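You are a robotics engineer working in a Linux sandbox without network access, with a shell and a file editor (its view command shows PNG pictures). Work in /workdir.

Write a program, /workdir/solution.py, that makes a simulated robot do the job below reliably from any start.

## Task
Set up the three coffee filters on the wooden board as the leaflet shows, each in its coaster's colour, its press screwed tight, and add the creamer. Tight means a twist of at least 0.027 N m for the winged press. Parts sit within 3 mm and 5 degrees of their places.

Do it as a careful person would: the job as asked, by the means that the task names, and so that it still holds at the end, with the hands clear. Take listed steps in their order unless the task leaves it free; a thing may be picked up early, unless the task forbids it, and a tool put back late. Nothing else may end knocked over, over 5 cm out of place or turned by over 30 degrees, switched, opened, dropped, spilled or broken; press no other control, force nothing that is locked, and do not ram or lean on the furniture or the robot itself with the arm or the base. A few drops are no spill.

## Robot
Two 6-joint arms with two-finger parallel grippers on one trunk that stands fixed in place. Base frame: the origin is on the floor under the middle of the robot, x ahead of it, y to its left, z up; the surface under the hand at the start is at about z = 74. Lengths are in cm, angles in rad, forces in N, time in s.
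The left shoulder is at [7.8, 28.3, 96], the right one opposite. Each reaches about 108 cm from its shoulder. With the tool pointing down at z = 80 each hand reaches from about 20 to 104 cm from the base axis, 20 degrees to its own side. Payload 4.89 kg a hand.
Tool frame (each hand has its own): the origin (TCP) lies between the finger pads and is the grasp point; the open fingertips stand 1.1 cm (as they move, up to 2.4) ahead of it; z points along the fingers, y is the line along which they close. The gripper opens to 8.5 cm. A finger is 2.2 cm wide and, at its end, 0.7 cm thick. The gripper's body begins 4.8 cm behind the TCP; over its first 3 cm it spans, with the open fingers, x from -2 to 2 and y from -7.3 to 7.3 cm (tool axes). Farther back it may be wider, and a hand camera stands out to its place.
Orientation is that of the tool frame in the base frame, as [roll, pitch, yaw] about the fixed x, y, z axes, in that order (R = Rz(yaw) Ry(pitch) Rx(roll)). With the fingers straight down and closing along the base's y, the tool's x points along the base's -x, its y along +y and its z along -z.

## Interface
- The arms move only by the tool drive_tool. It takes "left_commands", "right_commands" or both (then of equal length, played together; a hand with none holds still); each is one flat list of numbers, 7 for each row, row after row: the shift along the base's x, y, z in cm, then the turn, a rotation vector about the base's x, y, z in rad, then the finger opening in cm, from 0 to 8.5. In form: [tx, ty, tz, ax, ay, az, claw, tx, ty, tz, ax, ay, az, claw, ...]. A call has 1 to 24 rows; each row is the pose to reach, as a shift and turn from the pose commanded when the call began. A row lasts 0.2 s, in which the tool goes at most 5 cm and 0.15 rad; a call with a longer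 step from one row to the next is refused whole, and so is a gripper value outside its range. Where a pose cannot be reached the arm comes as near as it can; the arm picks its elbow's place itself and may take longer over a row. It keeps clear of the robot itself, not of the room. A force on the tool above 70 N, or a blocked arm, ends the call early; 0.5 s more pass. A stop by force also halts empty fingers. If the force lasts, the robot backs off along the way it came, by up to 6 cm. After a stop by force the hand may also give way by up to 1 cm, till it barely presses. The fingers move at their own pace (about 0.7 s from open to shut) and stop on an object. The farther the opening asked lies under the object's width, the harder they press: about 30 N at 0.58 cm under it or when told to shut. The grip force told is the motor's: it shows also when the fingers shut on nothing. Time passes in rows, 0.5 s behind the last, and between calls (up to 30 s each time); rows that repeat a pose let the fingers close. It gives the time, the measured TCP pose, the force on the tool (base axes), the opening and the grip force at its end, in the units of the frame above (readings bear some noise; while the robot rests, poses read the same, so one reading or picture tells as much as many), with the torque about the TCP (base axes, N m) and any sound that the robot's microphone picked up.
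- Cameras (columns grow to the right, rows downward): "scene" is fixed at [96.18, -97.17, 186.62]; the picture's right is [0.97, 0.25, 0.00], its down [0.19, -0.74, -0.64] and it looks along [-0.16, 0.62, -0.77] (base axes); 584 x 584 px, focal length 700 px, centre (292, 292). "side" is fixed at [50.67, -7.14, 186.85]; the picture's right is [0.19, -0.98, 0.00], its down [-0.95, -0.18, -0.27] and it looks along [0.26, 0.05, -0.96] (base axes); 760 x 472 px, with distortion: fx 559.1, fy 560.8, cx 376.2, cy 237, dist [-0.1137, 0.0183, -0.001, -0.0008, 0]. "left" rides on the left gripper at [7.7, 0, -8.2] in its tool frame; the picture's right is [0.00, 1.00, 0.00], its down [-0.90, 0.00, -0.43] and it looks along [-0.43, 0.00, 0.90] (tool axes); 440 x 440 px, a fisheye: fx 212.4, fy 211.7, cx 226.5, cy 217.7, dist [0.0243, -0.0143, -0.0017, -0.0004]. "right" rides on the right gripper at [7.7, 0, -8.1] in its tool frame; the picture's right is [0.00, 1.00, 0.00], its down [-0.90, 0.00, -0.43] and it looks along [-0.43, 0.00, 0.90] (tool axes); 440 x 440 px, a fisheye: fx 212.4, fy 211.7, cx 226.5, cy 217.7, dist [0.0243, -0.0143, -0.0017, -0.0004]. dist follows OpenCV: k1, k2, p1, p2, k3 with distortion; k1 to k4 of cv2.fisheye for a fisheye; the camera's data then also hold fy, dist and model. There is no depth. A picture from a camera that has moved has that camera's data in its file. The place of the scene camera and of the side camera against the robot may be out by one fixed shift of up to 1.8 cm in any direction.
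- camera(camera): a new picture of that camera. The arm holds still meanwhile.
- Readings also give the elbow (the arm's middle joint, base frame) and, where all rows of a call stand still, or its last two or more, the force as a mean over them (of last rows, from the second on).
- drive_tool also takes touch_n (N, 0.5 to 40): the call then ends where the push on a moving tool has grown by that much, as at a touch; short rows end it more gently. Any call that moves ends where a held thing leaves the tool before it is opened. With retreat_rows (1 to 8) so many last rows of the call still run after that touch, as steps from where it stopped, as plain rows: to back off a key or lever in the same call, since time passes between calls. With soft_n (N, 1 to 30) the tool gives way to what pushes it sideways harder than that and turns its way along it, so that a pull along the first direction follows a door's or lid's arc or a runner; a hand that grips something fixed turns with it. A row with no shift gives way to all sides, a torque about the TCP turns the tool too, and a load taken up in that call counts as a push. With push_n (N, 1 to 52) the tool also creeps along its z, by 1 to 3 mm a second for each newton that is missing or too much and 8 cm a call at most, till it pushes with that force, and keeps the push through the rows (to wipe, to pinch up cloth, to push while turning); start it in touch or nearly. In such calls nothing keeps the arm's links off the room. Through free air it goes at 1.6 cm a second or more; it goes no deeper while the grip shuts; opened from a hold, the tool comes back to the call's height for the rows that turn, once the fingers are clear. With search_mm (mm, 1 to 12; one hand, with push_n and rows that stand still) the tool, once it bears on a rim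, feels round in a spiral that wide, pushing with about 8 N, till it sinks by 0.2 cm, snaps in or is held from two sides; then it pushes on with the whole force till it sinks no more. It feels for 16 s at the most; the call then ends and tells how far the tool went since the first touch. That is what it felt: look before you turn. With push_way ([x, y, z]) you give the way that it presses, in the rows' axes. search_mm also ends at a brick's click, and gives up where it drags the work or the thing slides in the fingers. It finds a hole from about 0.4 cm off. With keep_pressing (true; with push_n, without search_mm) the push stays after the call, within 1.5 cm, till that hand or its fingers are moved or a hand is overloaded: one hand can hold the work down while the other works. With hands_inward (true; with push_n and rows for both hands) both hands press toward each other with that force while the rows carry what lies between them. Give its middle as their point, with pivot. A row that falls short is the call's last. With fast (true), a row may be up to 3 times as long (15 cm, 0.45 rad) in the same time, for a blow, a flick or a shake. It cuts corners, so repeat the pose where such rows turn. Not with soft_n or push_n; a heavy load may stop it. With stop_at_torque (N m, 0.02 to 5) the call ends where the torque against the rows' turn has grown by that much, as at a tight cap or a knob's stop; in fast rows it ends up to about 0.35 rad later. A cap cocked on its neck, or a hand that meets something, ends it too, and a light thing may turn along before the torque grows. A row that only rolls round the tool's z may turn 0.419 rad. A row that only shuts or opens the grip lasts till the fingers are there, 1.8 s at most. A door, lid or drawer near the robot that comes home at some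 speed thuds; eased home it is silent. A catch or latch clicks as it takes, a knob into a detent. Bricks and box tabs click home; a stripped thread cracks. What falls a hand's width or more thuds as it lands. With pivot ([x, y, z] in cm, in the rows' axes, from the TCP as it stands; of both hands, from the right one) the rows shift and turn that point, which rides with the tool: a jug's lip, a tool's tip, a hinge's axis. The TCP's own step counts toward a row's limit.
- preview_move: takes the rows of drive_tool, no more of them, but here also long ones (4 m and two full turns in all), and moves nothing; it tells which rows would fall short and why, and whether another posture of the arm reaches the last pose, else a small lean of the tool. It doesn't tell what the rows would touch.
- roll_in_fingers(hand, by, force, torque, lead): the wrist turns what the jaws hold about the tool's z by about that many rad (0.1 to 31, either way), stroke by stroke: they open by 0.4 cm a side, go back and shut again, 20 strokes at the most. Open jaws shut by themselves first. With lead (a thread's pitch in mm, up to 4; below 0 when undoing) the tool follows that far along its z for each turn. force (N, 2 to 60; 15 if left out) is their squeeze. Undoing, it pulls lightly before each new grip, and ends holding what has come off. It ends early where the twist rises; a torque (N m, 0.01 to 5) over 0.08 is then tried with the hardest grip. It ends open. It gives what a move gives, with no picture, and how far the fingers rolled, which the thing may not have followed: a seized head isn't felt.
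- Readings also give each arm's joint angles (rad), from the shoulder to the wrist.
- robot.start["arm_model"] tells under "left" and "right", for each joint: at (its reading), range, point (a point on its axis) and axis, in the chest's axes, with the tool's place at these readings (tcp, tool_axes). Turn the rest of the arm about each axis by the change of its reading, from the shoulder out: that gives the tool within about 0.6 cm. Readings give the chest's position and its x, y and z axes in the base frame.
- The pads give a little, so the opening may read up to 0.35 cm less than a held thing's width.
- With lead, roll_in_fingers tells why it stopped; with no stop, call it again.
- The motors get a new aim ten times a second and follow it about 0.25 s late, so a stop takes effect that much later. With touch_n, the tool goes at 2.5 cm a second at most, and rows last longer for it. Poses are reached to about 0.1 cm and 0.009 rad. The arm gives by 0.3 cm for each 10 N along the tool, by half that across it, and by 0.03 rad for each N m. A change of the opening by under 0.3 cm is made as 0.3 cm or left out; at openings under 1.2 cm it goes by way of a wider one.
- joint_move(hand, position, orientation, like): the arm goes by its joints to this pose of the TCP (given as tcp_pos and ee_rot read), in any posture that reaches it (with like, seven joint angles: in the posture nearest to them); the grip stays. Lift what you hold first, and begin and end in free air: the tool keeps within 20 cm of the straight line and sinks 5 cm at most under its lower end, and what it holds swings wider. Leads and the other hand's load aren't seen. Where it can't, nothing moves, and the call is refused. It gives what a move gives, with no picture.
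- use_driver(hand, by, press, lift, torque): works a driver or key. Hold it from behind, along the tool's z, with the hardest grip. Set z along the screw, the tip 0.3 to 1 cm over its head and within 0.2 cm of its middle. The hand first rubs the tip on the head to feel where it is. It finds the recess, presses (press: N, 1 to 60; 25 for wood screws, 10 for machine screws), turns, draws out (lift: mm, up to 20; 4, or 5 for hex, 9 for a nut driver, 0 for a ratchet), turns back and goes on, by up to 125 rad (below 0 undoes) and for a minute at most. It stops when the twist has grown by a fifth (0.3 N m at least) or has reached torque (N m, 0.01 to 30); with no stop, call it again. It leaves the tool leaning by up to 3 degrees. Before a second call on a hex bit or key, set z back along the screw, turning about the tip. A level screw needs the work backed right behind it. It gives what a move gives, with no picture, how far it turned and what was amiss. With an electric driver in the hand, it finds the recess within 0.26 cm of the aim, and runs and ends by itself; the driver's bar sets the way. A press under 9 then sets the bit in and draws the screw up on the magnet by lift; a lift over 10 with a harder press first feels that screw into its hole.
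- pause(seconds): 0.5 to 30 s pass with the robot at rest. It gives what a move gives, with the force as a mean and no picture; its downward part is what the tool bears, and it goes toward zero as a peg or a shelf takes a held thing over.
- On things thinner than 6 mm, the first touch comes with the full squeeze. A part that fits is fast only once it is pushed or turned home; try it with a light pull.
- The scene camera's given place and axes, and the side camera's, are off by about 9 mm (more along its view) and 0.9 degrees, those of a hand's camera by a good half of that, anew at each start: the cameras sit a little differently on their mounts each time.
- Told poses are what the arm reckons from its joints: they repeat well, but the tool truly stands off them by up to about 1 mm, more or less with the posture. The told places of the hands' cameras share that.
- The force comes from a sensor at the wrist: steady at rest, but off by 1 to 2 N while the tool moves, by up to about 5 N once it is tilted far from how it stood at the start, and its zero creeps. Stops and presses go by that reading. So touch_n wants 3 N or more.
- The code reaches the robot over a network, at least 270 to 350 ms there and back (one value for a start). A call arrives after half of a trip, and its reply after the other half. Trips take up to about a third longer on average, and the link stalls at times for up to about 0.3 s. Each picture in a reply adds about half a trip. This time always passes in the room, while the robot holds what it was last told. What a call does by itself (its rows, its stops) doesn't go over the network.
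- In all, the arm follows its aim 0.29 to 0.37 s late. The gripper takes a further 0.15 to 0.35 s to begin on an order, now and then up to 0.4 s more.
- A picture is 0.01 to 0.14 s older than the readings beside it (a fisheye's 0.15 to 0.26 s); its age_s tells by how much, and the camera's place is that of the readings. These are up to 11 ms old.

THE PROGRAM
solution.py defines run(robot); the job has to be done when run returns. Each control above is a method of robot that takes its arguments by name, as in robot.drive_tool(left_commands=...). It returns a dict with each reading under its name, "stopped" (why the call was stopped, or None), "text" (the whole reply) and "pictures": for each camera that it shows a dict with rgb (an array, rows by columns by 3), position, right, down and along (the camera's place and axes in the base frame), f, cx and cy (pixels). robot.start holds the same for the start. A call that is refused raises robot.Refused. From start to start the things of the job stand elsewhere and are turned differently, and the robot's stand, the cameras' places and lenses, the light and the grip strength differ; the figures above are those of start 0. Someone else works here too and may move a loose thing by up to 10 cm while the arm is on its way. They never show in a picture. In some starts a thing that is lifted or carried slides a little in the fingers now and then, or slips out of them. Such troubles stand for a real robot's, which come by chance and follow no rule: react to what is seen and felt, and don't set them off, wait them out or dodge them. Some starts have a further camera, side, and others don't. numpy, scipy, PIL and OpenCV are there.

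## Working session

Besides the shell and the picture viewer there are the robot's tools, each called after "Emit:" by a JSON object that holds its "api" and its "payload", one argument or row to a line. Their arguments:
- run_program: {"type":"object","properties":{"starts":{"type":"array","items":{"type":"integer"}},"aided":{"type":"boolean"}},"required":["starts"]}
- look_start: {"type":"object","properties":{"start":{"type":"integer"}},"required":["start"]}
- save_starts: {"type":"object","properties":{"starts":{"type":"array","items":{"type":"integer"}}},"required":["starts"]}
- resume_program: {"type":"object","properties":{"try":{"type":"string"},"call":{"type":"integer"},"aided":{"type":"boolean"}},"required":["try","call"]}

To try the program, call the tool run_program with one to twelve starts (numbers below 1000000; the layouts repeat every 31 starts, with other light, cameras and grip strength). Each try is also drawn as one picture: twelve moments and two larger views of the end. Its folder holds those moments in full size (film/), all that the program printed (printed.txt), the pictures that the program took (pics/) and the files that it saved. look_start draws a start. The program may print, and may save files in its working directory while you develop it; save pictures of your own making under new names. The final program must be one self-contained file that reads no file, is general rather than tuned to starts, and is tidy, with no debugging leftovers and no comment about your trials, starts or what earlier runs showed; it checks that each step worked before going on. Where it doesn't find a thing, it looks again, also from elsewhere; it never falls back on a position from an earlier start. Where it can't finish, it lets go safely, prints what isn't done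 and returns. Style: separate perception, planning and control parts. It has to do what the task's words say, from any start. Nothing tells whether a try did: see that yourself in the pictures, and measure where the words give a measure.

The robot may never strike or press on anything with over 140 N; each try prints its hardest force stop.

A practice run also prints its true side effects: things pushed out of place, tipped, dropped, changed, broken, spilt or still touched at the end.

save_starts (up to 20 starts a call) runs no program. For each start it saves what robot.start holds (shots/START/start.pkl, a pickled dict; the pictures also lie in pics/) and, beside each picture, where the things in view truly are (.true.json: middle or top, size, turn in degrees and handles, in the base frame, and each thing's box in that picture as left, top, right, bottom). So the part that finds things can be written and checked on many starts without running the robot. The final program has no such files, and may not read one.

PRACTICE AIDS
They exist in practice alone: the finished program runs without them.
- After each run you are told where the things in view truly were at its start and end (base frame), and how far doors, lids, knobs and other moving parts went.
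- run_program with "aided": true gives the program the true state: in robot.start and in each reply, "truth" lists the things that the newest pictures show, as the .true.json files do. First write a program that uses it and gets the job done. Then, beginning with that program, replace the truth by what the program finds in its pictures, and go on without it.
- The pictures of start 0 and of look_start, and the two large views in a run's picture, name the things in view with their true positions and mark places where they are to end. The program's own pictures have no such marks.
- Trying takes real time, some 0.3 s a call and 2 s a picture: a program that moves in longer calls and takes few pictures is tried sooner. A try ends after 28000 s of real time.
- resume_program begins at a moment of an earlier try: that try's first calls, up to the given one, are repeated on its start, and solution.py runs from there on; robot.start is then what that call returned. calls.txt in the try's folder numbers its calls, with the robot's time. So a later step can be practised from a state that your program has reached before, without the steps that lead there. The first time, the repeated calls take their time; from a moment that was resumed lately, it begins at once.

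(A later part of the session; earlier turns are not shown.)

```bash
cd /workdir && wc -l src/*.py && cat src/s0_model.py
```

```text
   458 src/s0_model.py
   527 src/s1_perception.py
   522 src/s2_planning.py
   174 src/s3_control.py
   563 src/s4_job.py
   151 src/s9_debug.py
  2395 total
"""Sets up three Vietnamese coffee filters and a creamer on their board.

The program has five parts: models (shapes of the things, the arms and the
workplace), perception, planning, control and the job itself.
Lengths are in cm and angles in rad; a "frame" is a 4 x 4 pose in the base frame.
"""
import itertools
from collections import Counter, namedtuple
from functools import partial

import cv2
import numpy as np
from scipy.spatial.transform import Rotation

# ============================================================================
# Models
# ============================================================================

SIDES = ("left", "right")
COLOURS = ("red", "gold", "blue")
DEG = np.pi / 180
X, Y, Z = np.eye(3)
DOWN = np.diag([-1.0, 1.0, -1.0])

TABLE = 74.0
BOARD_HEIGHT = 1.8
COASTER_HEIGHT = 1.2

# The workplace, measured from the middle coaster (x ahead, y along the row).
COASTER_PLACES = (10.5, 0.0, -10.5)
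CREAMER_PLACE = -18.0
BOARD_SPAN = ((-6.2, 6.2), (-22.5, 17.0))
TABLE_SPAN = ((-32.0, 53.0), (-62.5, 57.5))
RAILING_Y, RAILING_TOP = -65.0, 39.0
LEAFLET_WIDTH, LEAFLET_LENGTH, LEAFLET_FOOT, LEAFLET_LEAN = 42.0, 29.7, 1.0, 30 * DEG


class Trouble(Exception):
    """A step did not work; the job may try it again."""


def shift(x=0.0, y=0.0, z=0.0):
    frame = np.eye(4)
    frame[:3, 3] = x, y, z
    return frame


def turn(vector):
    frame = np.eye(4)
    frame[:3, :3] = Rotation.from_rotvec(vector).as_matrix()
    return frame


def nudge(step):
    """The frame of a small shift (first three numbers) and turn (last three)."""
    return shift(*step[:3]) @ turn(step[3:6])


def inverse(frame):
    return np.linalg.inv(frame)


def carry(frame, points):
    """Points given in a frame (or in a stack of frames), seen from outside it."""
    return points @ np.swapaxes(frame[..., :3, :3], -1, -2) + frame[..., None, :3, 3]


def unit(vectors):
    return vectors / (np.linalg.norm(vectors, axis=-1, keepdims=True) + 1e-12)


def wrap(angle, period=2 * np.pi):
    return (angle + period / 2) % period - period / 2


def heading(vector):
    return np.arctan2(vector[1], vector[0])


def tilt_of(frame):
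    return np.arccos(np.clip(frame[2, 2], -1, 1))


def tool_frames(poses):
    """Frames of tool poses given as (x, y, z, heading, lean, roll)."""
    poses = np.atleast_2d(poses)
    frames = np.tile(np.eye(4), (len(poses), 1, 1))
    frames[:, :3, :3] = Rotation.from_euler("ZYX", poses[:, 3:] * [1, -1, 1]).as_matrix() @ DOWN
    frames[:, :3, 3] = poses[:, :3]
    return frames


def tool_frame(*pose):
    return tool_frames(np.pad(pose, (0, 6 - len(pose))))[0]


def circle(radius, z, count):
    angles = np.linspace(0, 2 * np.pi, count, endpoint=False)
    return np.column_stack([radius * np.cos(angles), radius * np.sin(angles), np.full(count, z)])


def signed_distance(beyond):
    """The distance from a box, negative inside it, given how far points lie beyond it along each axis."""
    return np.linalg.norm(np.maximum(beyond, 0), axis=-1) + np.minimum(beyond.max(-1), 0)


class Barrel:
    """A cylinder or cone stump about the z axis of its frame, open on top if it has a bore.

    smooth: the heights of those of its ends that show no edge.
    """

    def __init__(self, r0, z0, r1, z1, bore=None, frame=np.eye(4), smooth=()):
        self.r0, self.z0, self.r1, self.z1 = r0, z0, r1, z1
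        self.frame, self.back = frame, inverse(frame)
        self.corners = carry(frame, np.vstack([circle(r0, z0, 20), circle(r1, z1, 20)]))
        low, high = self.corners[:20], self.corners[20:]
        profile = [0 * low + low.mean(0), low, high, 0 * high + high.mean(0)]
        self.facets = np.vstack([np.stack([a, np.roll(a, -1, 0), np.roll(b, -1, 0), b], axis=1)
                                 for a, b in zip(profile, profile[1:])])
        rims = [(r0, z0), (r1, z1)] + ([(bore, z1)] if bore else [])
        self.rims = np.vstack([circle(r, z, max(12, int(20 * r))) for r, z in rims if z not in smooth])

    def outline(self, eye):
        """Points and tangents of the rims and of the two flanks seen from the eye."""
        eye = carry(self.back, eye[None])[0]
        points, tangents = [self.rims], [unit(np.cross(Z, self.rims))]
        slope = (self.r1 - self.r0) / (self.z1 - self.z0)
        cosine = (self.r0 + slope * (eye[2] - self.z0)) / (np.hypot(*eye[:2]) + 1e-9)
        levels = np.arange(self.z0 + 0.25, self.z1 - 0.2, 0.3)[:, None]
        for sign in (-1, 1) if abs(cosine) < 0.9 else ():
            angle = heading(eye) + sign * np.arccos(cosine)
            out = np.array([np.cos(angle), np.sin(angle), 0])
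            points.append((self.r0 + slope * (levels - self.z0)) * out + levels * Z)
            tangents.append(np.tile(unit(slope * out + Z), (len(levels), 1)))
        return carry(self.frame, np.vstack(points)), np.vstack(tangents) @ self.frame[:3, :3].T

    def hides(self, points, eye, skin=0.04):
        start = carry(self.back, points)
        way = carry(self.back, eye[None]) - start + 1e-9
        a = (way[:, :2] ** 2).sum(1)
        b = (way[:, :2] * start[:, :2]).sum(1)
        c = (start[:, :2] ** 2).sum(1) - (min(self.r0, self.r1) - skin) ** 2
        root = np.sqrt(np.maximum(b * b - a * c, 0))
        ends = (np.array([[self.z0 + skin], [self.z1 - skin]]) - start[:, 2]) / way[:, 2]
        enter = np.maximum(np.maximum((-b - root) / a, ends.min(0)), 0)
        return np.minimum((-b + root) / a, ends.max(0)) > enter

    def distances(self, points):
        x, y, z = carry(self.back, points).T
        out = np.hypot(x, y) - np.interp(z, (self.z0, self.z1), (self.r0, self.r1))
        return signed_distance(np.column_stack([out, np.maximum(z - self.z1, self.z0 - z)]))


class Block:
    """A box between two corners."""

    def __init__(self, low, high):
        self.low, self.high = np.array(low), np.array(high)
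        self.corners = np.array(list(itertools.product(*zip(low, high))))
        self.facets = self.corners[[[0, 1, 3, 2], [4, 6, 7, 5], [0, 4, 5, 1], [2, 3, 7, 6], [0, 2, 6, 4], [1, 5, 7, 3]]]
        points, tangents = [], []
        for first, second in itertools.combinations(self.corners, 2):
            if np.count_nonzero(second - first) == 1:
                count = max(2, int(np.linalg.norm(second - first) / 0.25))
                points.append(np.linspace(first, second, count + 2)[1:-1])
                tangents.append(np.tile(unit(second - first), (count, 1)))
        self.edges = np.vstack(points), np.vstack(tangents)

    def outline(self, _eye):
        return self.edges

    def hides(self, points, eye, skin=0.04):
        ends = (np.array([[self.low + skin], [self.high - skin]]) - points) / (eye - points + 1e-9)
        return ends.max(0).min(1) > np.maximum(ends.min(0).max(1), 0)

    def distances(self, points):
        return signed_distance(np.maximum(points - self.high, self.low - points))


class Kind:
    """A shape with its foot at the origin and its axis along z.

    width and band: how thick it is where it is gripped, and between which heights.
    seat: the height of its foot over the table once it is set up.
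    sink: how deep it goes into (or over) what bears it.
    sag: how far it can slide down between the pads and still be held.
    """

    def __init__(self, name, solids, width=0.0, band=(0, 0), seat=0.0, sink=0.0):
        self.name, self.solids = name, solids
        self.width, self.band, self.seat, self.sink = width, band, seat, sink
        self.corners = np.vstack([solid.corners for solid in solids])
        self.height = self.corners[:, 2].max()
        self.radius = np.hypot(*self.corners[:, :2].T).max()
        self.sag = self.height - band[0]

    def outline(self, eye):
        """Edge points that the shape itself does not hide from the eye, and their tangents."""
        points, tangents = map(np.vstack, zip(*(solid.outline(eye) for solid in self.solids)))
        seen = ~np.any([solid.hides(points, eye) for solid in self.solids], axis=0)
        return points[seen], tangents[seen]


KNOBS = [Barrel(0.43, 2.5, 0.43, 3.5, frame=shift(z=3.65) @ turn(Y * angle))
         for angle in (-90 * DEG, 90 * DEG)]
COASTER = Kind("coaster", [Barrel(3.29, 0, 3.29, COASTER_HEIGHT, bore=2.585)])
SMALL_COASTER = Kind("coaster", [Barrel(2.6, 0, 2.6, COASTER_HEIGHT, bore=2.085)])
GLASS = Kind("glass", [Barrel(2.5, 0, 2.85, 7.5, bore=2.6)],
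             width=5.64, band=(4.8, 7.5), seat=1.8, sink=1.2)
CREAMER = Kind("creamer", [Barrel(1.8, 0, 2.2, 2.3, smooth=[2.3]), Barrel(2.2, 2.3, 2.25, 4.15, smooth=[2.3]),
                           Barrel(2.22, 4.38, 2.05, 5.05, bore=1.8)],
               width=4.56, band=(2.6, 4.4), seat=1.8, sink=1.2)
PLATE = Kind("drip plate", [Barrel(2.4, 0, 2.4, 0.8), Barrel(4.1, 0.8, 4.1, 0.95),
                            Barrel(2.89, 0.95, 2.89, 1.87, bore=2.64)],
             width=5.8, band=(1.15, 1.87), seat=8.55, sink=0.8)
CUP = Kind("cup", [Barrel(2.5, 0, 2.53, 5.5, bore=2.32)] + KNOBS,
           width=5.07, band=(3.0, 5.5), seat=9.55, sink=0.9)
PRESS = Kind("press", [Barrel(2.15, 0, 2.15, 0.2), Barrel(0.55, 0.2, 0.55, 1.7), Barrel(0.47, 1.7, 0.47, 3.7),
                       Block((-1.1, -0.3, 3.7), (1.1, 0.3, 5.2))],
             width=0.6, band=(3.9, 5.2), seat=11.8, sink=3.25)
LID = Kind("lid", [Barrel(2.88, 0, 2.88, 0.85), Barrel(2.6, 0.85, 2.42, 2.3),
                   Barrel(0.8, 2.3, 0.8, 3.6), Barrel(0.8, 3.6, 0.55, 3.9)],
           width=1.6, band=(2.55, 3.9), seat=14.3, sink=1.65)
STACK = (GLASS, PLATE, CUP, PRESS, LID)
ALL_PARTS = ([(GLASS, "grey")] * 3 + [(CREAMER, "grey")] + [(PRESS, "grey")] * 3
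             + list(itertools.product((PLATE, CUP, LID), COLOURS)))
# The heights of a press's foot over the table where its thread begins and where it ends.
THREAD_START, THREAD_END = 11.1, 10.75


def resting(kind, rotation):
    """The frame of a shape so turned, lying on z = 0 with its middle over the origin."""
    frame = rotation @ shift(z=-kind.height / 2)
    return shift(z=-carry(frame, kind.corners)[:, 2].min()) @ frame


def tipped(kind, tilt, roll=0):
    """The same for a tilt, and a roll about the shape's own axis, in degrees."""
    return resting(kind, turn(Y * tilt * DEG) @ turn(Z * roll * DEG))


def all_round(rest, degrees=range(0, 360, 15)):
    return [turn(Z * angle * DEG) @ rest for angle in degrees]


# Groups of ways in which each kind rests on the table: as it is laid out, and after a fall.
UPRIGHT = np.eye(4)
RESTS = {kind: [[UPRIGHT]] for kind in (GLASS, CREAMER, PLATE, CUP, LID)}
RESTS[PRESS] = [all_round(tipped(PRESS, 101.5)) + all_round(tipped(PRESS, 109.8, 90)),
                all_round(UPRIGHT, range(0, 180, 30))]
FALLEN = {GLASS: [all_round(tipped(GLASS, 87.3)), [tipped(GLASS, 180)]],
          CREAMER: [all_round(tipped(CREAMER, 85.3))],
          PLATE: [[tipped(PLATE, 180)]],
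          CUP: [all_round(tipped(CUP, 90, 90)), [tipped(CUP, 180)]],
          PRESS: [],
          LID: [all_round(tipped(LID, 139.5)), all_round(tipped(LID, 107.6))]}


def odd_rests(kind, floor):
    """Groups of ways in which a part may lean on something, with its lowest point at that height."""
    rolls = (0, 90) if kind is PRESS else (90,)
    return [all_round(shift(z=floor) @ tipped(kind, tilt, roll), range(0, 360, 20) if tilt % 180 else [0])
            for tilt in range(0, 181, 15) for roll in rolls]


class Part:
    """One loose thing; colour is "grey" for those that belong to no set."""

    def __init__(self, kind, colour, frame):
        self.kind, self.colour, self.frame = kind, colour, frame
        self.placed = False

    def __str__(self):
        return self.kind.name if self.colour == "grey" else f"{self.colour} {self.kind.name}"

    @property
    def middle(self):
        return (self.frame @ shift(z=self.kind.height / 2))[:3, 3]

    @property
    def upright(self):
        return tilt_of(self.frame) < 20 * DEG

    @property
    def lying(self):
        return 20 * DEG <= tilt_of(self.frame) < 165 * DEG

    @property
    def floor(self):
        """The height over the table of its lowest point."""
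        return carry(self.frame, self.kind.corners)[:, 2].min() - TABLE

    @property
    def on_table(self):
        return self.floor < 0.5

    @property
    def bearing(self):
        """The heading of its axis if it lies, else of its knobs or wing."""
        return heading(self.frame[:, 2 if self.lying else 0])

    def distances(self, points):
        local = carry(inverse(self.frame), points)
        return np.min([solid.distances(local) for solid in self.kind.solids], axis=0)


def rest_of(part):
    """A part's frame as if its middle were over the origin of the table."""
    return shift(*-part.middle[:2], -TABLE) @ part.frame


class World:
    """What is known of the table: frames of the board and the leaflet, and the parts."""

    def __init__(self):
        self.board = None
        self.colours = None
        self.leaflet = None
        self.parts = []

    def coaster(self, colour):
        """The frame on the table under the coaster of that colour; "grey" is the creamer's."""
        return self.board @ shift(y=CREAMER_PLACE if colour == "grey"
                                  else COASTER_PLACES[self.colours.index(colour)])

    def ring(self, colour):
        """The coaster of that colour itself."""
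        return Part(SMALL_COASTER if colour == "grey" else COASTER, colour,
                    self.coaster(colour) @ shift(z=BOARD_HEIGHT))

    def floors(self, spot):
        """The heights over the table at which a part near the spot may have come to rest."""
        local = carry(inverse(self.board), np.array([[*spot, TABLE]]))[0, :2]
        low, high = np.transpose(BOARD_SPAN)
        found = {0.0}
        if ((local > low - 3) & (local < high + 3)).all():
            found |= {BOARD_HEIGHT, BOARD_HEIGHT + COASTER_HEIGHT}
        tops = [part.floor + part.kind.height for part in self.parts if np.linalg.norm(part.middle[:2] - spot) < 6]
        if tops:
            found |= {max(0.0, max(tops) - depth) for depth in (0.0, 1.5, 3.0)}
        return found

    def missing(self):
        """The (kind, colour) of the parts whose places are not known."""
        return list((Counter(ALL_PARTS) - Counter((part.kind, part.colour) for part in self.parts)).elements())

    def forget(self, part):
        self.parts = [other for other in self.parts if other is not part]

    def loose(self, kind, colour):
        return [part for part in self.parts if part.kind is kind and not part.placed and part.colour in (colour, "grey")]

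    def below(self, part):
        """The set-up parts of the stack that this one is on."""
        return tuple(other for other in self.parts if other.placed and other is not part
                     and np.linalg.norm((other.middle - part.middle)[:2]) < 3.0)

    def lies_on(self, colour):
        """The loose parts that lie on the coaster of that colour or on its stack."""
        return [part for part in self.parts if not part.placed
                and np.linalg.norm(part.middle[:2] - self.coaster(colour)[:2, 3]) < COASTER.radius]

    def board_clouds(self):
        """The board, as small convex clouds of points."""
        (front, back), (right, left) = BOARD_SPAN
        cuts = np.linspace(right, left, 7)
        return [carry(self.board, np.array(list(itertools.product((front, 0, back), ends, (0, BOARD_HEIGHT + 0.4)))))
                for ends in zip(cuts, cuts[1:])]

    def leaflet_clouds(self):
        """The same for the leaflet with its stand."""
        if self.leaflet is None:
            return []
        cuts, ups = np.linspace(-0.5, 0.5, 7) * (LEAFLET_WIDTH + 1), np.linspace(-1.5, LEAFLET_LENGTH, 6)
        face = [(up * np.sin(LEAFLET_LEAN), LEAFLET_FOOT + up * np.cos(LEAFLET_LEAN)) for up in ups]
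        return [carry(self.leaflet, np.array([(x, y, z) for y in ends for x, z in (*strip, (20.0, 0.0))]))
                for ends in zip(cuts, cuts[1:]) for strip in zip(face, face[1:])]


def fingertip(width):
    """How far the fingertips stand ahead of the TCP at this opening."""
    return 1.11 + 5.8 * (np.sqrt(1 - (0.641 - (8.5 - width) / 11.4) ** 2) - 0.7675)


Piece = namedtuple("Piece", "centres radius finger")


def hand_pieces(width):
    """The gripper in its tool frame, as convex clusters of equal spheres."""
    tip, half = fingertip(width), width / 2
    swing = 0.8 * (1 - width / 8.5) - 0.12
    crank = (3.06 + 3.17 * np.cos(swing), -8.34 + 3.17 * np.sin(swing))
    knuckle, hinge = (half + 2.57, tip - 5.1), (half + 0.77, tip - 4.45)
    pad = list(itertools.product((half, half + 0.75), tip - np.linspace(0, 3.75, 4)))
    links = [(pad, (-1.1, 0, 1.1), 0.0, True),
             ([(half + 0.6, tip - 3.0), hinge, knuckle], (-0.8, 0.8), 0.6, True),
             (np.linspace(knuckle, crank, 3), (-0.6, 0.6), 0.9, False),
             ([crank, (3.06, -8.34)], (0,), 1.4, False),
             (np.linspace(hinge, (1.32, -7.74), 3), (-1.3, 1.3), 0.7, False)]
    pieces = [Piece(np.array([(x, sign * y, z) for x in xs for y, z in profile]), radius, finger)
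              for sign in (-1, 1) for profile, xs, radius, finger in links]
    bodies = [(list(itertools.product((-1.2, 1.2), (-1.8, 1.8), [-7.7])), 2.6),
              ([(0, 0, -11.2), (0, 0, -14.2)], 4.4), ([(8.6, 0, -10.0), (5.0, 0, -12.5)], 3.2), ([(-5.5, 0, -11.0)], 3.2)]
    return pieces + [Piece(np.array(centres, float), radius, False) for centres, radius in bodies]


class Arm:
    """Closed-form kinematics of one arm, elbow up; the right arm mirrors the left."""

    BASE = np.array([6.0, 42.0, 96.0])
    UPPER, FORE, WRIST_SIDE, WRIST_DROP, TOOL = 42.5, 39.22, 13.35, 10.0, 24.2
    LOW = np.array([-2.9, -1.6, 0.16, -1.1, 0.3, -2.98])
    HIGH = np.array([2.9, 1.9, 2.8, 4.7, 2.84, 2.98])
    # Sphere radii: upper arm and elbow, forearm, wrist.
    RADII = np.repeat([6.5, 4.5, 4.8], [6, 9, 10])
    WRIST = 15

    def __init__(self, side):
        self.sign = 1 if side == "left" else -1

    def solve(self, frames):
        """Per tool frame: its margin to the joint limits, the heading that has
        the last joint in mid range, and the centres of the arm's spheres."""
        mirror = np.array([1.0, self.sign, 1.0])
        along, across = frames[:, :3, 2] * mirror, frames[:, :3, 0] * mirror
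        wrist = frames[:, :3, 3] * mirror - self.TOOL * along
        reach = (wrist - self.BASE).T
        swing = heading(reach) + np.arcsin(np.minimum(self.WRIST_SIDE / np.hypot(*reach[:2]), 1))
        out = np.column_stack([np.cos(swing), np.sin(swing), 0 * swing])
        aside = np.cross(Z, out)
        link = unit(np.cross(along, aside))
        end = wrist - self.WRIST_DROP * link
        far, high = ((end - self.BASE) * out).sum(1), end[:, 2] - self.BASE[2]
        cosine = (far ** 2 + high ** 2 - self.UPPER ** 2 - self.FORE ** 2) / (2 * self.UPPER * self.FORE)
        bend = np.arccos(np.clip(cosine, -1, 1))
        pitch = np.arctan2(far, high) - np.arctan2(self.FORE * np.sin(bend), self.UPPER + self.FORE * np.cos(bend))
        nod = pitch + bend - np.arctan2(-link[:, 2], (link * out).sum(1))
        roll = np.arctan2((across * np.cross(along, link)).sum(1), -(across * link).sum(1))
        joints = np.column_stack([swing, pitch, bend, nod, np.arccos(-(along * aside).sum(1)), roll])
        margin = np.minimum(joints - self.LOW, self.HIGH - joints).min(1)
        margin = np.where(cosine > 1, margin - (cosine - 1), margin)
        elbow = self.BASE + self.UPPER * (np.sin(pitch)[:, None] * out + np.cos(pitch)[:, None] * Z)
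        chain = [(self.BASE - 13.8 * aside + 0.3 * (elbow - self.BASE), elbow - 13.8 * aside, 5), (elbow - 6 * aside,) * 2 + (1,),
                 (elbow - 0.7 * aside, end + 12.65 * aside, 9), (end + 15 * aside, end + 4 * aside, 4),
                 (end - 2.3 * link, wrist - 4 * link, 3), (wrist - 2.3 * along, wrist + 6 * along, 3)]
        centres = np.concatenate([np.linspace(a, b, count, axis=1) for a, b, count in chain], axis=1)
        return margin, self.sign * (swing + roll), centres * mirror

    def poses(self, frames):
        """Tool frames as (x, y, z, heading, lean, roll), the heading unwound as the wrist has it."""
        angles = Rotation.from_matrix(frames[:, :3, :3] @ DOWN).as_euler("ZYX") * [1, -1, 1]
        unwound = self.solve(frames)[1]
        angles[:, 0] = unwound + wrap(angles[:, 0] - unwound)
        return np.column_stack([frames[:, :3, 3], angles])


ARMS = {side: Arm(side) for side in SIDES}
```

```bash
cd /workdir && cat src/s4_job.py
```

```text
from s1_perception import *  # build: drop
from s3_control import *  # build: drop

# ============================================================================
# The job
# ============================================================================

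# Views of the coasters that show how a hand camera sits: slant, and heading from the arm's own.
CALIBRATION_VIEWS = ((0, 0), (0, 75), (35, 30), (35, -35), (0, -75))
# Points of the table, from the middle coaster, that each hand looks at to find the parts.
SURVEY_POINTS = {"left": ((-12, 16), (-8, 40), (18, 40), (14, 14)),
                 "right": ((14, -14), (22, -42), (-8, -45), (-12, -18))}
# How far beside its place a part is aimed, try after try, while it catches on a rim.
AIMS = np.vstack([np.zeros((2, 3)), circle(0.15, 0, 6)[[0, 3, 1, 4, 2, 5]]])
TRIES = 6
TIGHT_TWIST = 0.027 + 0.033     # N m; what is asked for, and a margin for the sensor's error
PUSH, HARD_PUSH = 14.0, 22.0    # N; the push on a press keeps its cup from turning along too soon


class Moved(Trouble):
    """A part is not where the plan had it, but somewhere near the point."""

    def __init__(self, message, point):
        super().__init__(message)
        self.point = point


class Job:
    def __init__(self, robot):
        self.rig, self.world = Rig(robot), World()
        self.planner = Planner(self.world)
        self.mounts = {side: np.eye(4) for side in SIDES}
        self.loads = dict.fromkeys(SIDES)
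        self.busy = "right"
        self.stacks = {colour: [] for colour in (*COLOURS, "grey")}
        self.tight = set()

    # ---- moving and looking ------------------------------------------------

    def use(self, side):
        """Makes this hand the one that works; the other one leaves the table."""
        other = SIDES[1 - SIDES.index(side)]
        if np.linalg.norm((self.rig.frame(other) - self.planner.park(other))[:3]) > 1.0:
            self.go(other, self.planner.park(other))
        self.busy = side

    def go(self, side, goal):
        load = self.loads[side]
        way = self.planner.route(side, self.rig.frame(side), goal, max(self.rig.width(side), self.rig.opening[side]),
                                 load, self.rig.frame(SIDES[1 - SIDES.index(side)]), 1 if load is None else 3)
        if way is None:
            raise Trouble("there is no clear way")
        self.rig.follow(side, way, 1.0 if load is None else 0.7)

    def look(self, side):
        pieces = []
        for hand in SIDES:
            frame, load = self.rig.frame(hand), self.loads[hand]
            own = hand_pieces(self.rig.width(hand))
            pieces += [(carry(frame, piece.centres), piece.radius) for piece in (own[:-3] if hand == side else own)]
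            arm = ARMS[hand].solve(frame[None])[2][0]
            pieces += [(centre[None], radius + 0.5) for centre, radius in zip(arm, Arm.RADII)]
            if load is not None:
                load.part.frame = frame @ load.frame
        return Picture(self.rig.photograph(side), pieces, self.mounts[side], self.world)

    def look_at(self, side, point, distance, slant=0.0, direction=None):
        self.planner.wary = True
        try:
            self.use(side)
            views = self.planner.viewpoints(side, point, distance, self.rig.frame(side), slant, direction)
            if not views:
                raise Trouble("there is no place to look from")
            self.go(side, views[0])
        finally:
            self.planner.wary = False
        self.rig.open_to(side, 8.5)
        return self.look(side)

    def circle_round(self, point, distance, count):
        """Yields views of a point, one from above and the others from different sides."""
        side = self.busy if abs(point[1]) < 25 else SIDES[int(point[1] < 0)]
        own = heading(point[:2] - Arm.BASE[:2] * [1, ARMS[side].sign])
        for slant, direction in ((12, None), (35, own + 45 * DEG), (35, own - 45 * DEG))[:count]:
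            yield self.look_at(side, point, distance, slant * DEG, direction)

    # ---- getting to know the table -----------------------------------------

    def find_board(self):
        for side in SIDES:
            start = self.rig.frame(side)
            self.rig.shift_to(side, tool_frame(min(start[0, 3], 60), np.clip(start[1, 3], -25, 25), 103), 1.0)
        self.rig.shift_to("left", self.planner.park("left"), 1.0)
        for x, y, angle in ((70, -5, 0), (68, -5, 40), (74, -15, 0), (62, 5, 20)):
            self.rig.shift_to("right", tool_frame(x, y, 100, angle * DEG), 1.0)
            found = find_coasters(self.look("right"))
            if found:
                self.world.board, self.world.colours = found
                return
        raise Trouble("the board with its coasters is not to be seen")

    def survey(self, side, distance=34, slant=0.0):
        return [self.look_at(side, (self.world.board @ shift(*point))[:3, 3], distance, slant)
                for point in SURVEY_POINTS[side]]

    def get_bearings(self):
        """Finds the board, how the hand cameras sit, the leaflet and the parts."""
        world = self.world
        if world.board is None:
            self.find_board()
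        row = carry(world.board, np.array([[0, -3.5, BOARD_HEIGHT + COASTER_HEIGHT]]))[0]
        views = {}
        for side in SIDES[::-1]:
            own = -25 * ARMS[side].sign
            views[side] = [self.look_at(side, row, 24, slant * DEG, (own + angle) * DEG)
                           for slant, angle in CALIBRATION_VIEWS] + self.survey(side)
        board, mounts, support = calibrate(views, world.board)
        if support < SURE:
            raise Trouble("the coasters do not show where the cameras sit")
        world.board, self.mounts = board, mounts

        def interpreted():
            for side in SIDES:
                for picture in views[side]:
                    picture.interpret(self.mounts[side], world)
            return views["left"] + views["right"]

        world.leaflet = find_leaflet(interpreted(), world.board)
        world.parts = []
        world.parts += find_parts(interpreted(), world, ALL_PARTS)
        self.search()

    def search(self, near=None):
        """Looks for the parts that are missing: near a point first, then all over the table."""
        world, pictures = self.world, []
        rounds = [partial(self.circle_round, np.append(near[:2], TABLE), 32, 2)] if near is not None else []
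        rounds += [partial(self.survey, side, distance, slant * DEG) for distance, slant in ((34, 0), (28, 30))
                   for side in sorted(SIDES, key=lambda side: side != self.busy)]
        for take_pictures in rounds:
            if not world.missing():
                break
            for picture in take_pictures():
                self.forget_gone(picture)
                pictures.append(picture)
            for part in find_parts(pictures, world, world.missing(), fallen=True):
                close = list(self.circle_round(part.middle, 24, 3))
                world.parts += find_parts(close, world, world.missing(), fallen=True)

    def forget_gone(self, picture):
        """Forgets the loose parts that the picture no longer shows at their places, and returns them."""
        parts = self.world.parts
        gone = [part for part in parts if not part.placed and part.on_table and is_gone(picture, part, parts)]
        for part in gone:
            print(f"the {part} is no longer where it was")
            self.world.forget(part)
        return gone

    # ---- taking and putting ------------------------------------------------

    def pick(self, transfer):
        rig, (part, side, grip) = self.rig, transfer[:3]
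        self.use(side)
        if rig.opening[side] < opening_for(grip.width):
            rig.open_to(side, opening_for(grip.width))
        self.go(side, backed_off(grip.frame))
        picture = self.look(side)
        if gone := self.forget_gone(picture):
            raise Moved("the table has changed", gone[0].middle)
        target = self.regrip(picture, part, grip.frame, 1.0)
        rig.open_to(side, opening_for(grip.width))
        rig.shift_to(side, backed_off(target, 5.0))
        try:
            if rig.feel_to(side, target):
                raise Trouble(f"the fingers touched something on their way to the {part}")
            target = self.regrip(self.look(side), part, target, 0.5)
            if np.linalg.norm((target - rig.frame(side))[:3, 3]) > 0.15:
                rig.feel_to(side, target, 0.1)
            rig.close_on(side, grip.width)
        except Trouble as trouble:
            rig.shift_to(side, backed_off(rig.frame(side)))
            self.world.forget(part)
            self.planner.misses[part.kind, grip.width] += 1
            raise Moved(str(trouble), part.middle) from trouble
        tool, lift = rig.frame(side), lift_of(part)
        held = inverse(tool) @ part.frame
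        gripped = held @ shift(z=np.mean(part.kind.band) if grip.firm else part.kind.height / 2)
        self.loads[side] = Load(part, shift(y=-gripped[1, 3]) @ held)
        rig.shift_to(side, lift @ tool, 0.3)

    def regrip(self, picture, part, tool, limit):
        """The tool frame of a grip, moved with the part to where the picture shows it."""
        middle, bearing = part.middle, part.bearing
        frame = find_again(picture, part, self.world.parts)
        if frame is not None:
            part.frame = frame
        turned = wrap(part.bearing - bearing, np.pi) * (part.lying or part.kind is PRESS)
        if frame is None or np.linalg.norm(part.middle - middle) > limit or abs(turned) > 20 * DEG:
            self.world.forget(part)
            raise Moved(f"the {part} is not where it was", part.middle)
        return shift(*part.middle) @ turn(Z * turned) @ shift(*-middle) @ tool

    def held_frame(self, side):
        return self.rig.frame(side) @ self.loads[side].frame

    def measure_load(self, side, picture):
        part, tool = self.loads[side].part, self.rig.frame(side)
        frame = fit_in_hand(picture, tool, part, self.world.parts)
        if frame is not None:
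            part.frame = frame
            self.loads[side] = Load(part, inverse(tool) @ frame)

    def tool_at(self, side, goal):
        """The best tool frame that has the held part at the goal."""
        options = self.planner.placings(side, self.loads[side], self.rig.width(side), goal, self.rig.frame(side))
        if not options:
            raise Trouble("the hand cannot reach the place as it holds the part")
        return options[0][1]

    def aim(self, side, goal, bearer):
        """Looks at how the part sits in the hand, and at its bearer. Returns the goal as it then stands."""
        view = hover_of(self.loads[side].part.kind, goal) @ self.tool_at(side, goal)
        if bearer is not None:
            rim = carry(bearer.frame, circle(2.6, bearer.kind.height, 16))
            view = self.planner.sight_of(side, view, self.rig.width(side), self.loads[side], rim)
        self.go(side, view)
        picture = self.look(side)
        self.measure_load(side, picture)
        if bearer is None:
            return goal
        self.locate(picture, bearer)
        return goal._replace(spot=shift(*(bearer.frame - goal.spot)[:2, 3]) @ goal.spot)

    def bring(self, side, goal, bearer=None):
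        """Lowers the held part onto the goal until it bears. Returns the frame that the part has there."""
        rig = self.rig
        for offset in AIMS:
            aimed = self.aim(side, goal, bearer)
            tool, load = shift(*offset) @ self.tool_at(side, aimed), self.loads[side]
            hover = hover_of(load.part.kind, goal) @ tool
            self.go(side, hover)
            stages = self.planner.lowering(side, load, rig.width(side), tool, goal)
            if not any(rig.feel_to(side, stage, 0.22 if index else 0.45, 3.0) for index, stage in enumerate(stages)):
                raise Trouble("nothing bore the part where it should stand")
            home = (tool @ load.frame)[2, 3] + (0.35 if bearer and load.part.kind is not PRESS else 0.75)
            if bearer and load.part.kind in (GLASS, CREAMER) and self.held_frame(side)[2, 3] > home:
                rig.feel_for_hole(side)
            if self.held_frame(side)[2, 3] <= home:
                return shift(*-offset) @ tool @ load.frame
            rig.shift_to(side, hover, 0.3)
        raise Trouble("the part does not go into its place")

    def locate(self, picture, part):
        """Corrects where a coaster or a set-up part stands."""
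        frame, fit = fit_on_stack([picture], part, self.world.parts)
        if fit.support < 0.35:
            raise Trouble(f"the {part} is not to be seen at its place")
        part.frame = shift(*(frame - part.frame)[:2, 3]) @ part.frame

    def release(self, side, frame):
        self.loads[side].part.frame = frame
        self.loads[side] = None
        self.rig.open_to(side, min(8.5, self.rig.width(side) + 1.4))
        self.rig.shift_to(side, backed_off(self.rig.frame(side), APPROACH - 1), 0.4)

    def put_aside(self, side, goal):
        part = self.loads[side].part
        self.release(side, self.bring(side, goal))
        if tilt_of(part.frame) > 5 * DEG:
            self.world.forget(part)
            self.search(part.middle)

    def fetch(self, kind, colour):
        """Gets a part for the step into a hand, moving it or its neighbours first if need be. Returns the hand."""
        goal = self.goal_for(kind, colour)
        for _ in range(6):
            if not self.world.loose(kind, colour):
                self.search()
            parts = self.world.loose(kind, colour)
            if not parts:
                raise Trouble("no such part is to be seen")
            direct = [transfer for part in parts if (transfer := self.planner.transfer(part, [goal], self.busy))]
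            try:
                if direct:
                    best = min(direct, key=lambda transfer: transfer.cost)
                    self.pick(best)
                    return best.side
                self.make_room(parts)
            except Moved as change:
                print(change)
                self.search(change.point)
        raise Trouble("the part could not be brought within reach")

    def make_room(self, parts):
        """Moves one of the parts to a free spot or, if none can be taken, a neighbour that is in the way."""
        planner = self.planner
        transfer = planner.staging(parts, self.busy) or planner.staging(planner.blockers(parts, self.busy)[::-1], self.busy)
        if transfer is None:
            raise Trouble("no hand can take the part")
        self.pick(transfer)
        self.put_aside(transfer.side, transfer.goal)

    def clear_away(self, part):
        point = part.middle
        self.make_room([part])
        self.inspect(point, 8)

    # ---- checking the stacks -----------------------------------------------

    def seat_of(self, kind, colour):
        return self.world.coaster(colour) @ shift(z=kind.seat)

    def goal_for(self, kind, colour):
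        return Goal(self.seat_of(kind, colour), all_round(UPRIGHT), kind.sink, tuple(self.stacks[colour]))

    def next_kind(self, colour):
        kinds = (CREAMER,) if colour == "grey" else STACK
        return next(iter(kinds[len(self.stacks[colour]):]), None)

    def add(self, part, colour):
        part.placed = True
        self.stacks[colour].append(part)

    def find_on_stack(self, part, colour, pictures):
        """Where the pictures show a part on top of a stack, and the share of its outline that they bear out."""
        frame, fit = (fit_in_cup(pictures, part, self.stacks[colour][2]) if part.kind is PRESS
                      else fit_on_stack(pictures, part, self.world.parts, loose=True))
        others = [other for other in self.world.parts if other is not part]
        return frame, fit.support * shows_colour(pictures, Part(part.kind, part.colour, frame), others)

    def sits(self, part, colour, pictures, sure=SURE):
        frame, support = self.find_on_stack(part, colour, pictures)
        return support >= sure and sits_right(part.kind, inverse(self.seat_of(part.kind, colour)) @ frame)

    def confirm(self, colour, pictures):
        """Whether the pictures show the top part of a stack sitting right.

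        If not, the part counts as loose again where it is seen, or else as missing.
        """
        part = self.stacks[colour][-1]
        if self.sits(part, colour, pictures):
            return True
        part.frame, support = self.find_on_stack(part, colour, pictures)
        if support < 0.5:
            self.world.forget(part)
        self.stacks[colour].pop().placed = False
        if part.kind is PRESS:
            self.tight.discard(colour)
        return False

    def views_of(self, colour):
        stack = self.stacks[colour]
        height = stack[-1].middle[2] - TABLE + 2.0 if stack else BOARD_HEIGHT + COASTER_HEIGHT
        return list(self.circle_round((self.world.coaster(colour) @ shift(z=height))[:3, 3], 23, 3))

    def adopt(self, colour, pictures):
        """Whether the stack's next part was missing and has dropped into its place; it then counts as set up."""
        kind = self.next_kind(colour)
        for tint in {colour, "grey"}:
            if (kind, tint) in self.world.missing():
                part = Part(kind, tint, self.seat_of(kind, colour))
                if self.sits(part, colour, pictures, 0.55):
                    self.world.parts.append(part)
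                    self.add(part, colour)
                    return True
        return False

    def inspect(self, point, within):
        """Brings up to date what is known of the stacks so near to the point, and of the missing parts."""
        world = self.world
        views = {colour: self.views_of(colour) for colour in self.stacks
                 if np.linalg.norm(world.coaster(colour)[:2, 3] - point[:2]) < within}
        for colour, pictures in views.items():
            while self.adopt(colour, pictures):
                print(f"the {self.stacks[colour][-1]} is in its place")
        self.search(point)
        for colour, pictures in views.items():
            while self.stacks[colour] and not world.lies_on(colour) and not self.confirm(colour, pictures):
                print(f"the top of the {colour} stack is not as it should be")
                self.search(world.coaster(colour)[:3, 3])

    # ---- the steps ---------------------------------------------------------

    def set_up(self, kind, colour):
        stack = self.stacks[colour]
        side = self.fetch(kind, colour)
        part = self.loads[side].part
        place = self.bring(side, self.goal_for(kind, colour), stack[:3][-1] if stack else self.world.ring(colour))
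        self.add(part, colour)
        if kind is PRESS:
            self.thread_on(side)
        if kind is LID:
            place = self.centre(side, colour)
        self.release(side, place)
        if kind is not PRESS and not self.sits(part, colour, [self.look(side)]):
            if not self.confirm(colour, self.views_of(colour)):
                raise Trouble("it does not sit right")

    def centre(self, side, colour):
        """Takes up the play in a stack by drawing its lid over the middle of the coaster. Returns the lid's frame."""
        error = (self.world.coaster(colour) - self.held_frame(side))[:2, 3]
        self.rig.feel_to(side, shift(*error, 0.1) @ self.rig.frame(side), 0.1)
        return shift(*self.held_frame(side)[:2, 3], TABLE + LID.seat)

    def thread_on(self, side):
        """Gets a press that bears on the post in its cup down over it, to where the thread begins."""
        for _ in range(3):
            if self.held_frame(side)[2, 3] < TABLE + (THREAD_START + PRESS.seat) / 2:
                return
            self.rig.feel_for_hole(side)

    def tighten(self, colour):
        """Screws a press down until its cup turns along against more than the twist asked for."""
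        rig, stack = self.rig, self.stacks[colour]
        cup, press = stack[2:4]
        point = (self.world.coaster(colour) @ shift(z=THREAD_START + PRESS.band[0] + fingertip(PRESS.width)))[:3, 3]
        side, span = self.planner.screwing(point, stack, self.busy)
        self.use(side)
        self.go(side, Winder(rig, side, point, span, press.bearing).frame(3.2))
        rig.open_to(side, Winder.OPENING)
        picture = self.look(side)
        self.locate(picture, cup)
        press.frame = shift(*(cup.frame - press.frame)[:2, 3]) @ press.frame
        frame, fit = fit_in_cup([picture], press, cup)
        if fit.support < SURE or not sits_right(PRESS, inverse(self.seat_of(PRESS, colour)) @ frame):
            raise Trouble("the press is not to be seen upright in its cup")
        winder = Winder(rig, side, point, span, heading(frame[:, 0]))
        try:
            winder.take_hold()
            self.screw_down(winder, cup)
            self.tight.add(colour)
            self.align(winder, cup)
            winder.ease_off()
        finally:
            winder.let_go()
            press.frame = shift(*point[:2], TABLE + THREAD_END) @ turn(Z * winder.angle)

    def knobs(self, side, cup):
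        cup.frame = fit_knobs(self.look(side), cup, self.world.parts)
        return cup.bearing

    def screw_down(self, winder, cup):
        """Winds on until the cup follows the press, and does so against the twist asked for."""
        winder.wind(4.5 * np.pi, PUSH)
        push, followed, before = PUSH, False, self.knobs(winder.side, cup)
        for _ in range(16):
            tight = followed and winder.meets_twist(TIGHT_TWIST, push)
            if followed and not tight:
                push = HARD_PUSH
            winder.wind(np.pi / 2, push)
            after = self.knobs(winder.side, cup)
            print("SCREW", round(wrap(before - after, np.pi) / DEG), tight, push)  # debug
            followed, before = abs(wrap(before - after, np.pi)) > 65 * DEG, after
            if tight and followed:
                return
        raise Trouble("the press does not get tight")

    def align(self, winder, cup):
        """Turns the tight press on, and its cup with it, until the knobs point along the board."""
        for _ in range(5):
            error = (cup.bearing - heading(self.world.board[:, 1])) % np.pi
            if abs(wrap(error, np.pi)) < 2 * DEG:
                return
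            winder.wind(error - 12 * DEG if error > 30 * DEG else error, PUSH)
            self.knobs(winder.side, cup)

    def steps(self):
        """The next step of each stack that is not finished, in the leaflet's order; first, what is in the way."""
        todo = [Step(-1, f"taking the {part} off the board", partial(self.clear_away, part))
                for part in self.world.parts if not part.placed and not part.on_table]
        for colour in self.world.colours[:2] + ("grey",) + self.world.colours[2:]:
            kind = self.next_kind(colour)
            if kind is LID and colour not in self.tight:
                todo.append(Step(STACK.index(PRESS), f"screwing the {colour} filter's press tight",
                                 partial(self.tighten, colour)))
            elif kind is CREAMER:
                todo.append(Step(0, "the creamer", partial(self.set_up, kind, colour)))
            elif kind is not None:
                todo.append(Step(STACK.index(kind), f"the {kind.name} of the {colour} filter",
                                 partial(self.set_up, kind, colour)))
        return sorted(todo, key=lambda step: step.level)

    # ---- coping with trouble -----------------------------------------------

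    def recover(self):
        """After a trouble: an empty hand, clear of everything, and the table near it known again."""
        rig, side = self.rig, self.busy
        point = rig.frame(side)[:3, 3]
        self.free_hand(side)
        if rig.frame(side)[2, 3] < TABLE + 22:
            rig.shift_to(side, self.planner.retreat(side, rig.frame(side), rig.width(side)), 0.4)
        if not self.world.missing():
            self.forget_gone(next(self.circle_round(np.append(point[:2], TABLE), 28, 1)))
        self.inspect(point, 12)

    def free_hand(self, side):
        """Puts down what the hand holds; what it has lost counts as missing."""
        for way in (self.put_away, self.put_away, self.put_straight_down):
            if self.loads[side] is not None and self.rig.held[side] is not None:
                self.attempt("putting a part down", partial(way, side))
        if self.loads[side] is not None:
            self.world.forget(self.loads[side].part)
            self.loads[side] = None
            self.rig.open_to(side, min(8.5, self.rig.opening[side] + 1.6))

    def put_away(self, side):
        rig, part = self.rig, self.loads[side].part
        rig.feel_to(side, shift(z=part.kind.sink + 1.2) @ rig.frame(side))
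        self.measure_load(side, self.look(side))
        goal = self.planner.way_out(side, self.loads[side], rig.width(side), rig.frame(side))
        if goal is None:
            raise Trouble("there is no free spot within reach")
        self.put_aside(side, goal)

    def put_straight_down(self, side):
        rig = self.rig
        rig.feel_to(side, shift(z=TABLE - rig.frame(side)[2, 3]) @ rig.frame(side))
        part = self.loads[side].part
        self.world.forget(part)
        self.release(side, part.frame)

    @staticmethod
    def attempt(name, action, tries=1):
        """Whether the action worked. No fault may end the job while a hand still holds something."""
        for _ in range(tries):
            try:
                action()
                return True
            except Exception as trouble:
                print(f"trouble with {name}: {trouble}")
                _fault(trouble)  # debug
        return False

    def work(self):
        """Does the steps, then checks the stacks and mends what is amiss."""
        failures = Counter()
        for _ in range(3):
            while todo := [step for step in self.steps() if failures[step.name] < TRIES]:
                if self.attempt(todo[0].name, todo[0].action):
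                    print("done:", todo[0].name)
                else:
                    failures[todo[0].name] += 1
                    self.attempt("clearing up", self.recover, 3)
            before = [step.name for step in self.steps()]
            self.attempt("checking the stacks", partial(self.inspect, self.world.board[:3, 3], np.inf), 2)
            if [step.name for step in self.steps()] == before:
                return

    def do(self):
        if not self.attempt("finding the things", self.get_bearings, 3):
            print("NOT DONE: the whole job")
            return
        self.work()
        for side in SIDES:
            self.attempt("moving the hands clear", partial(self.use, side), 2)
        for step in self.steps():
            print(f"NOT DONE: {step.name}, and what comes after it there")


Step = namedtuple("Step", "level name action")


def run(robot):
    Job(robot).do()
```

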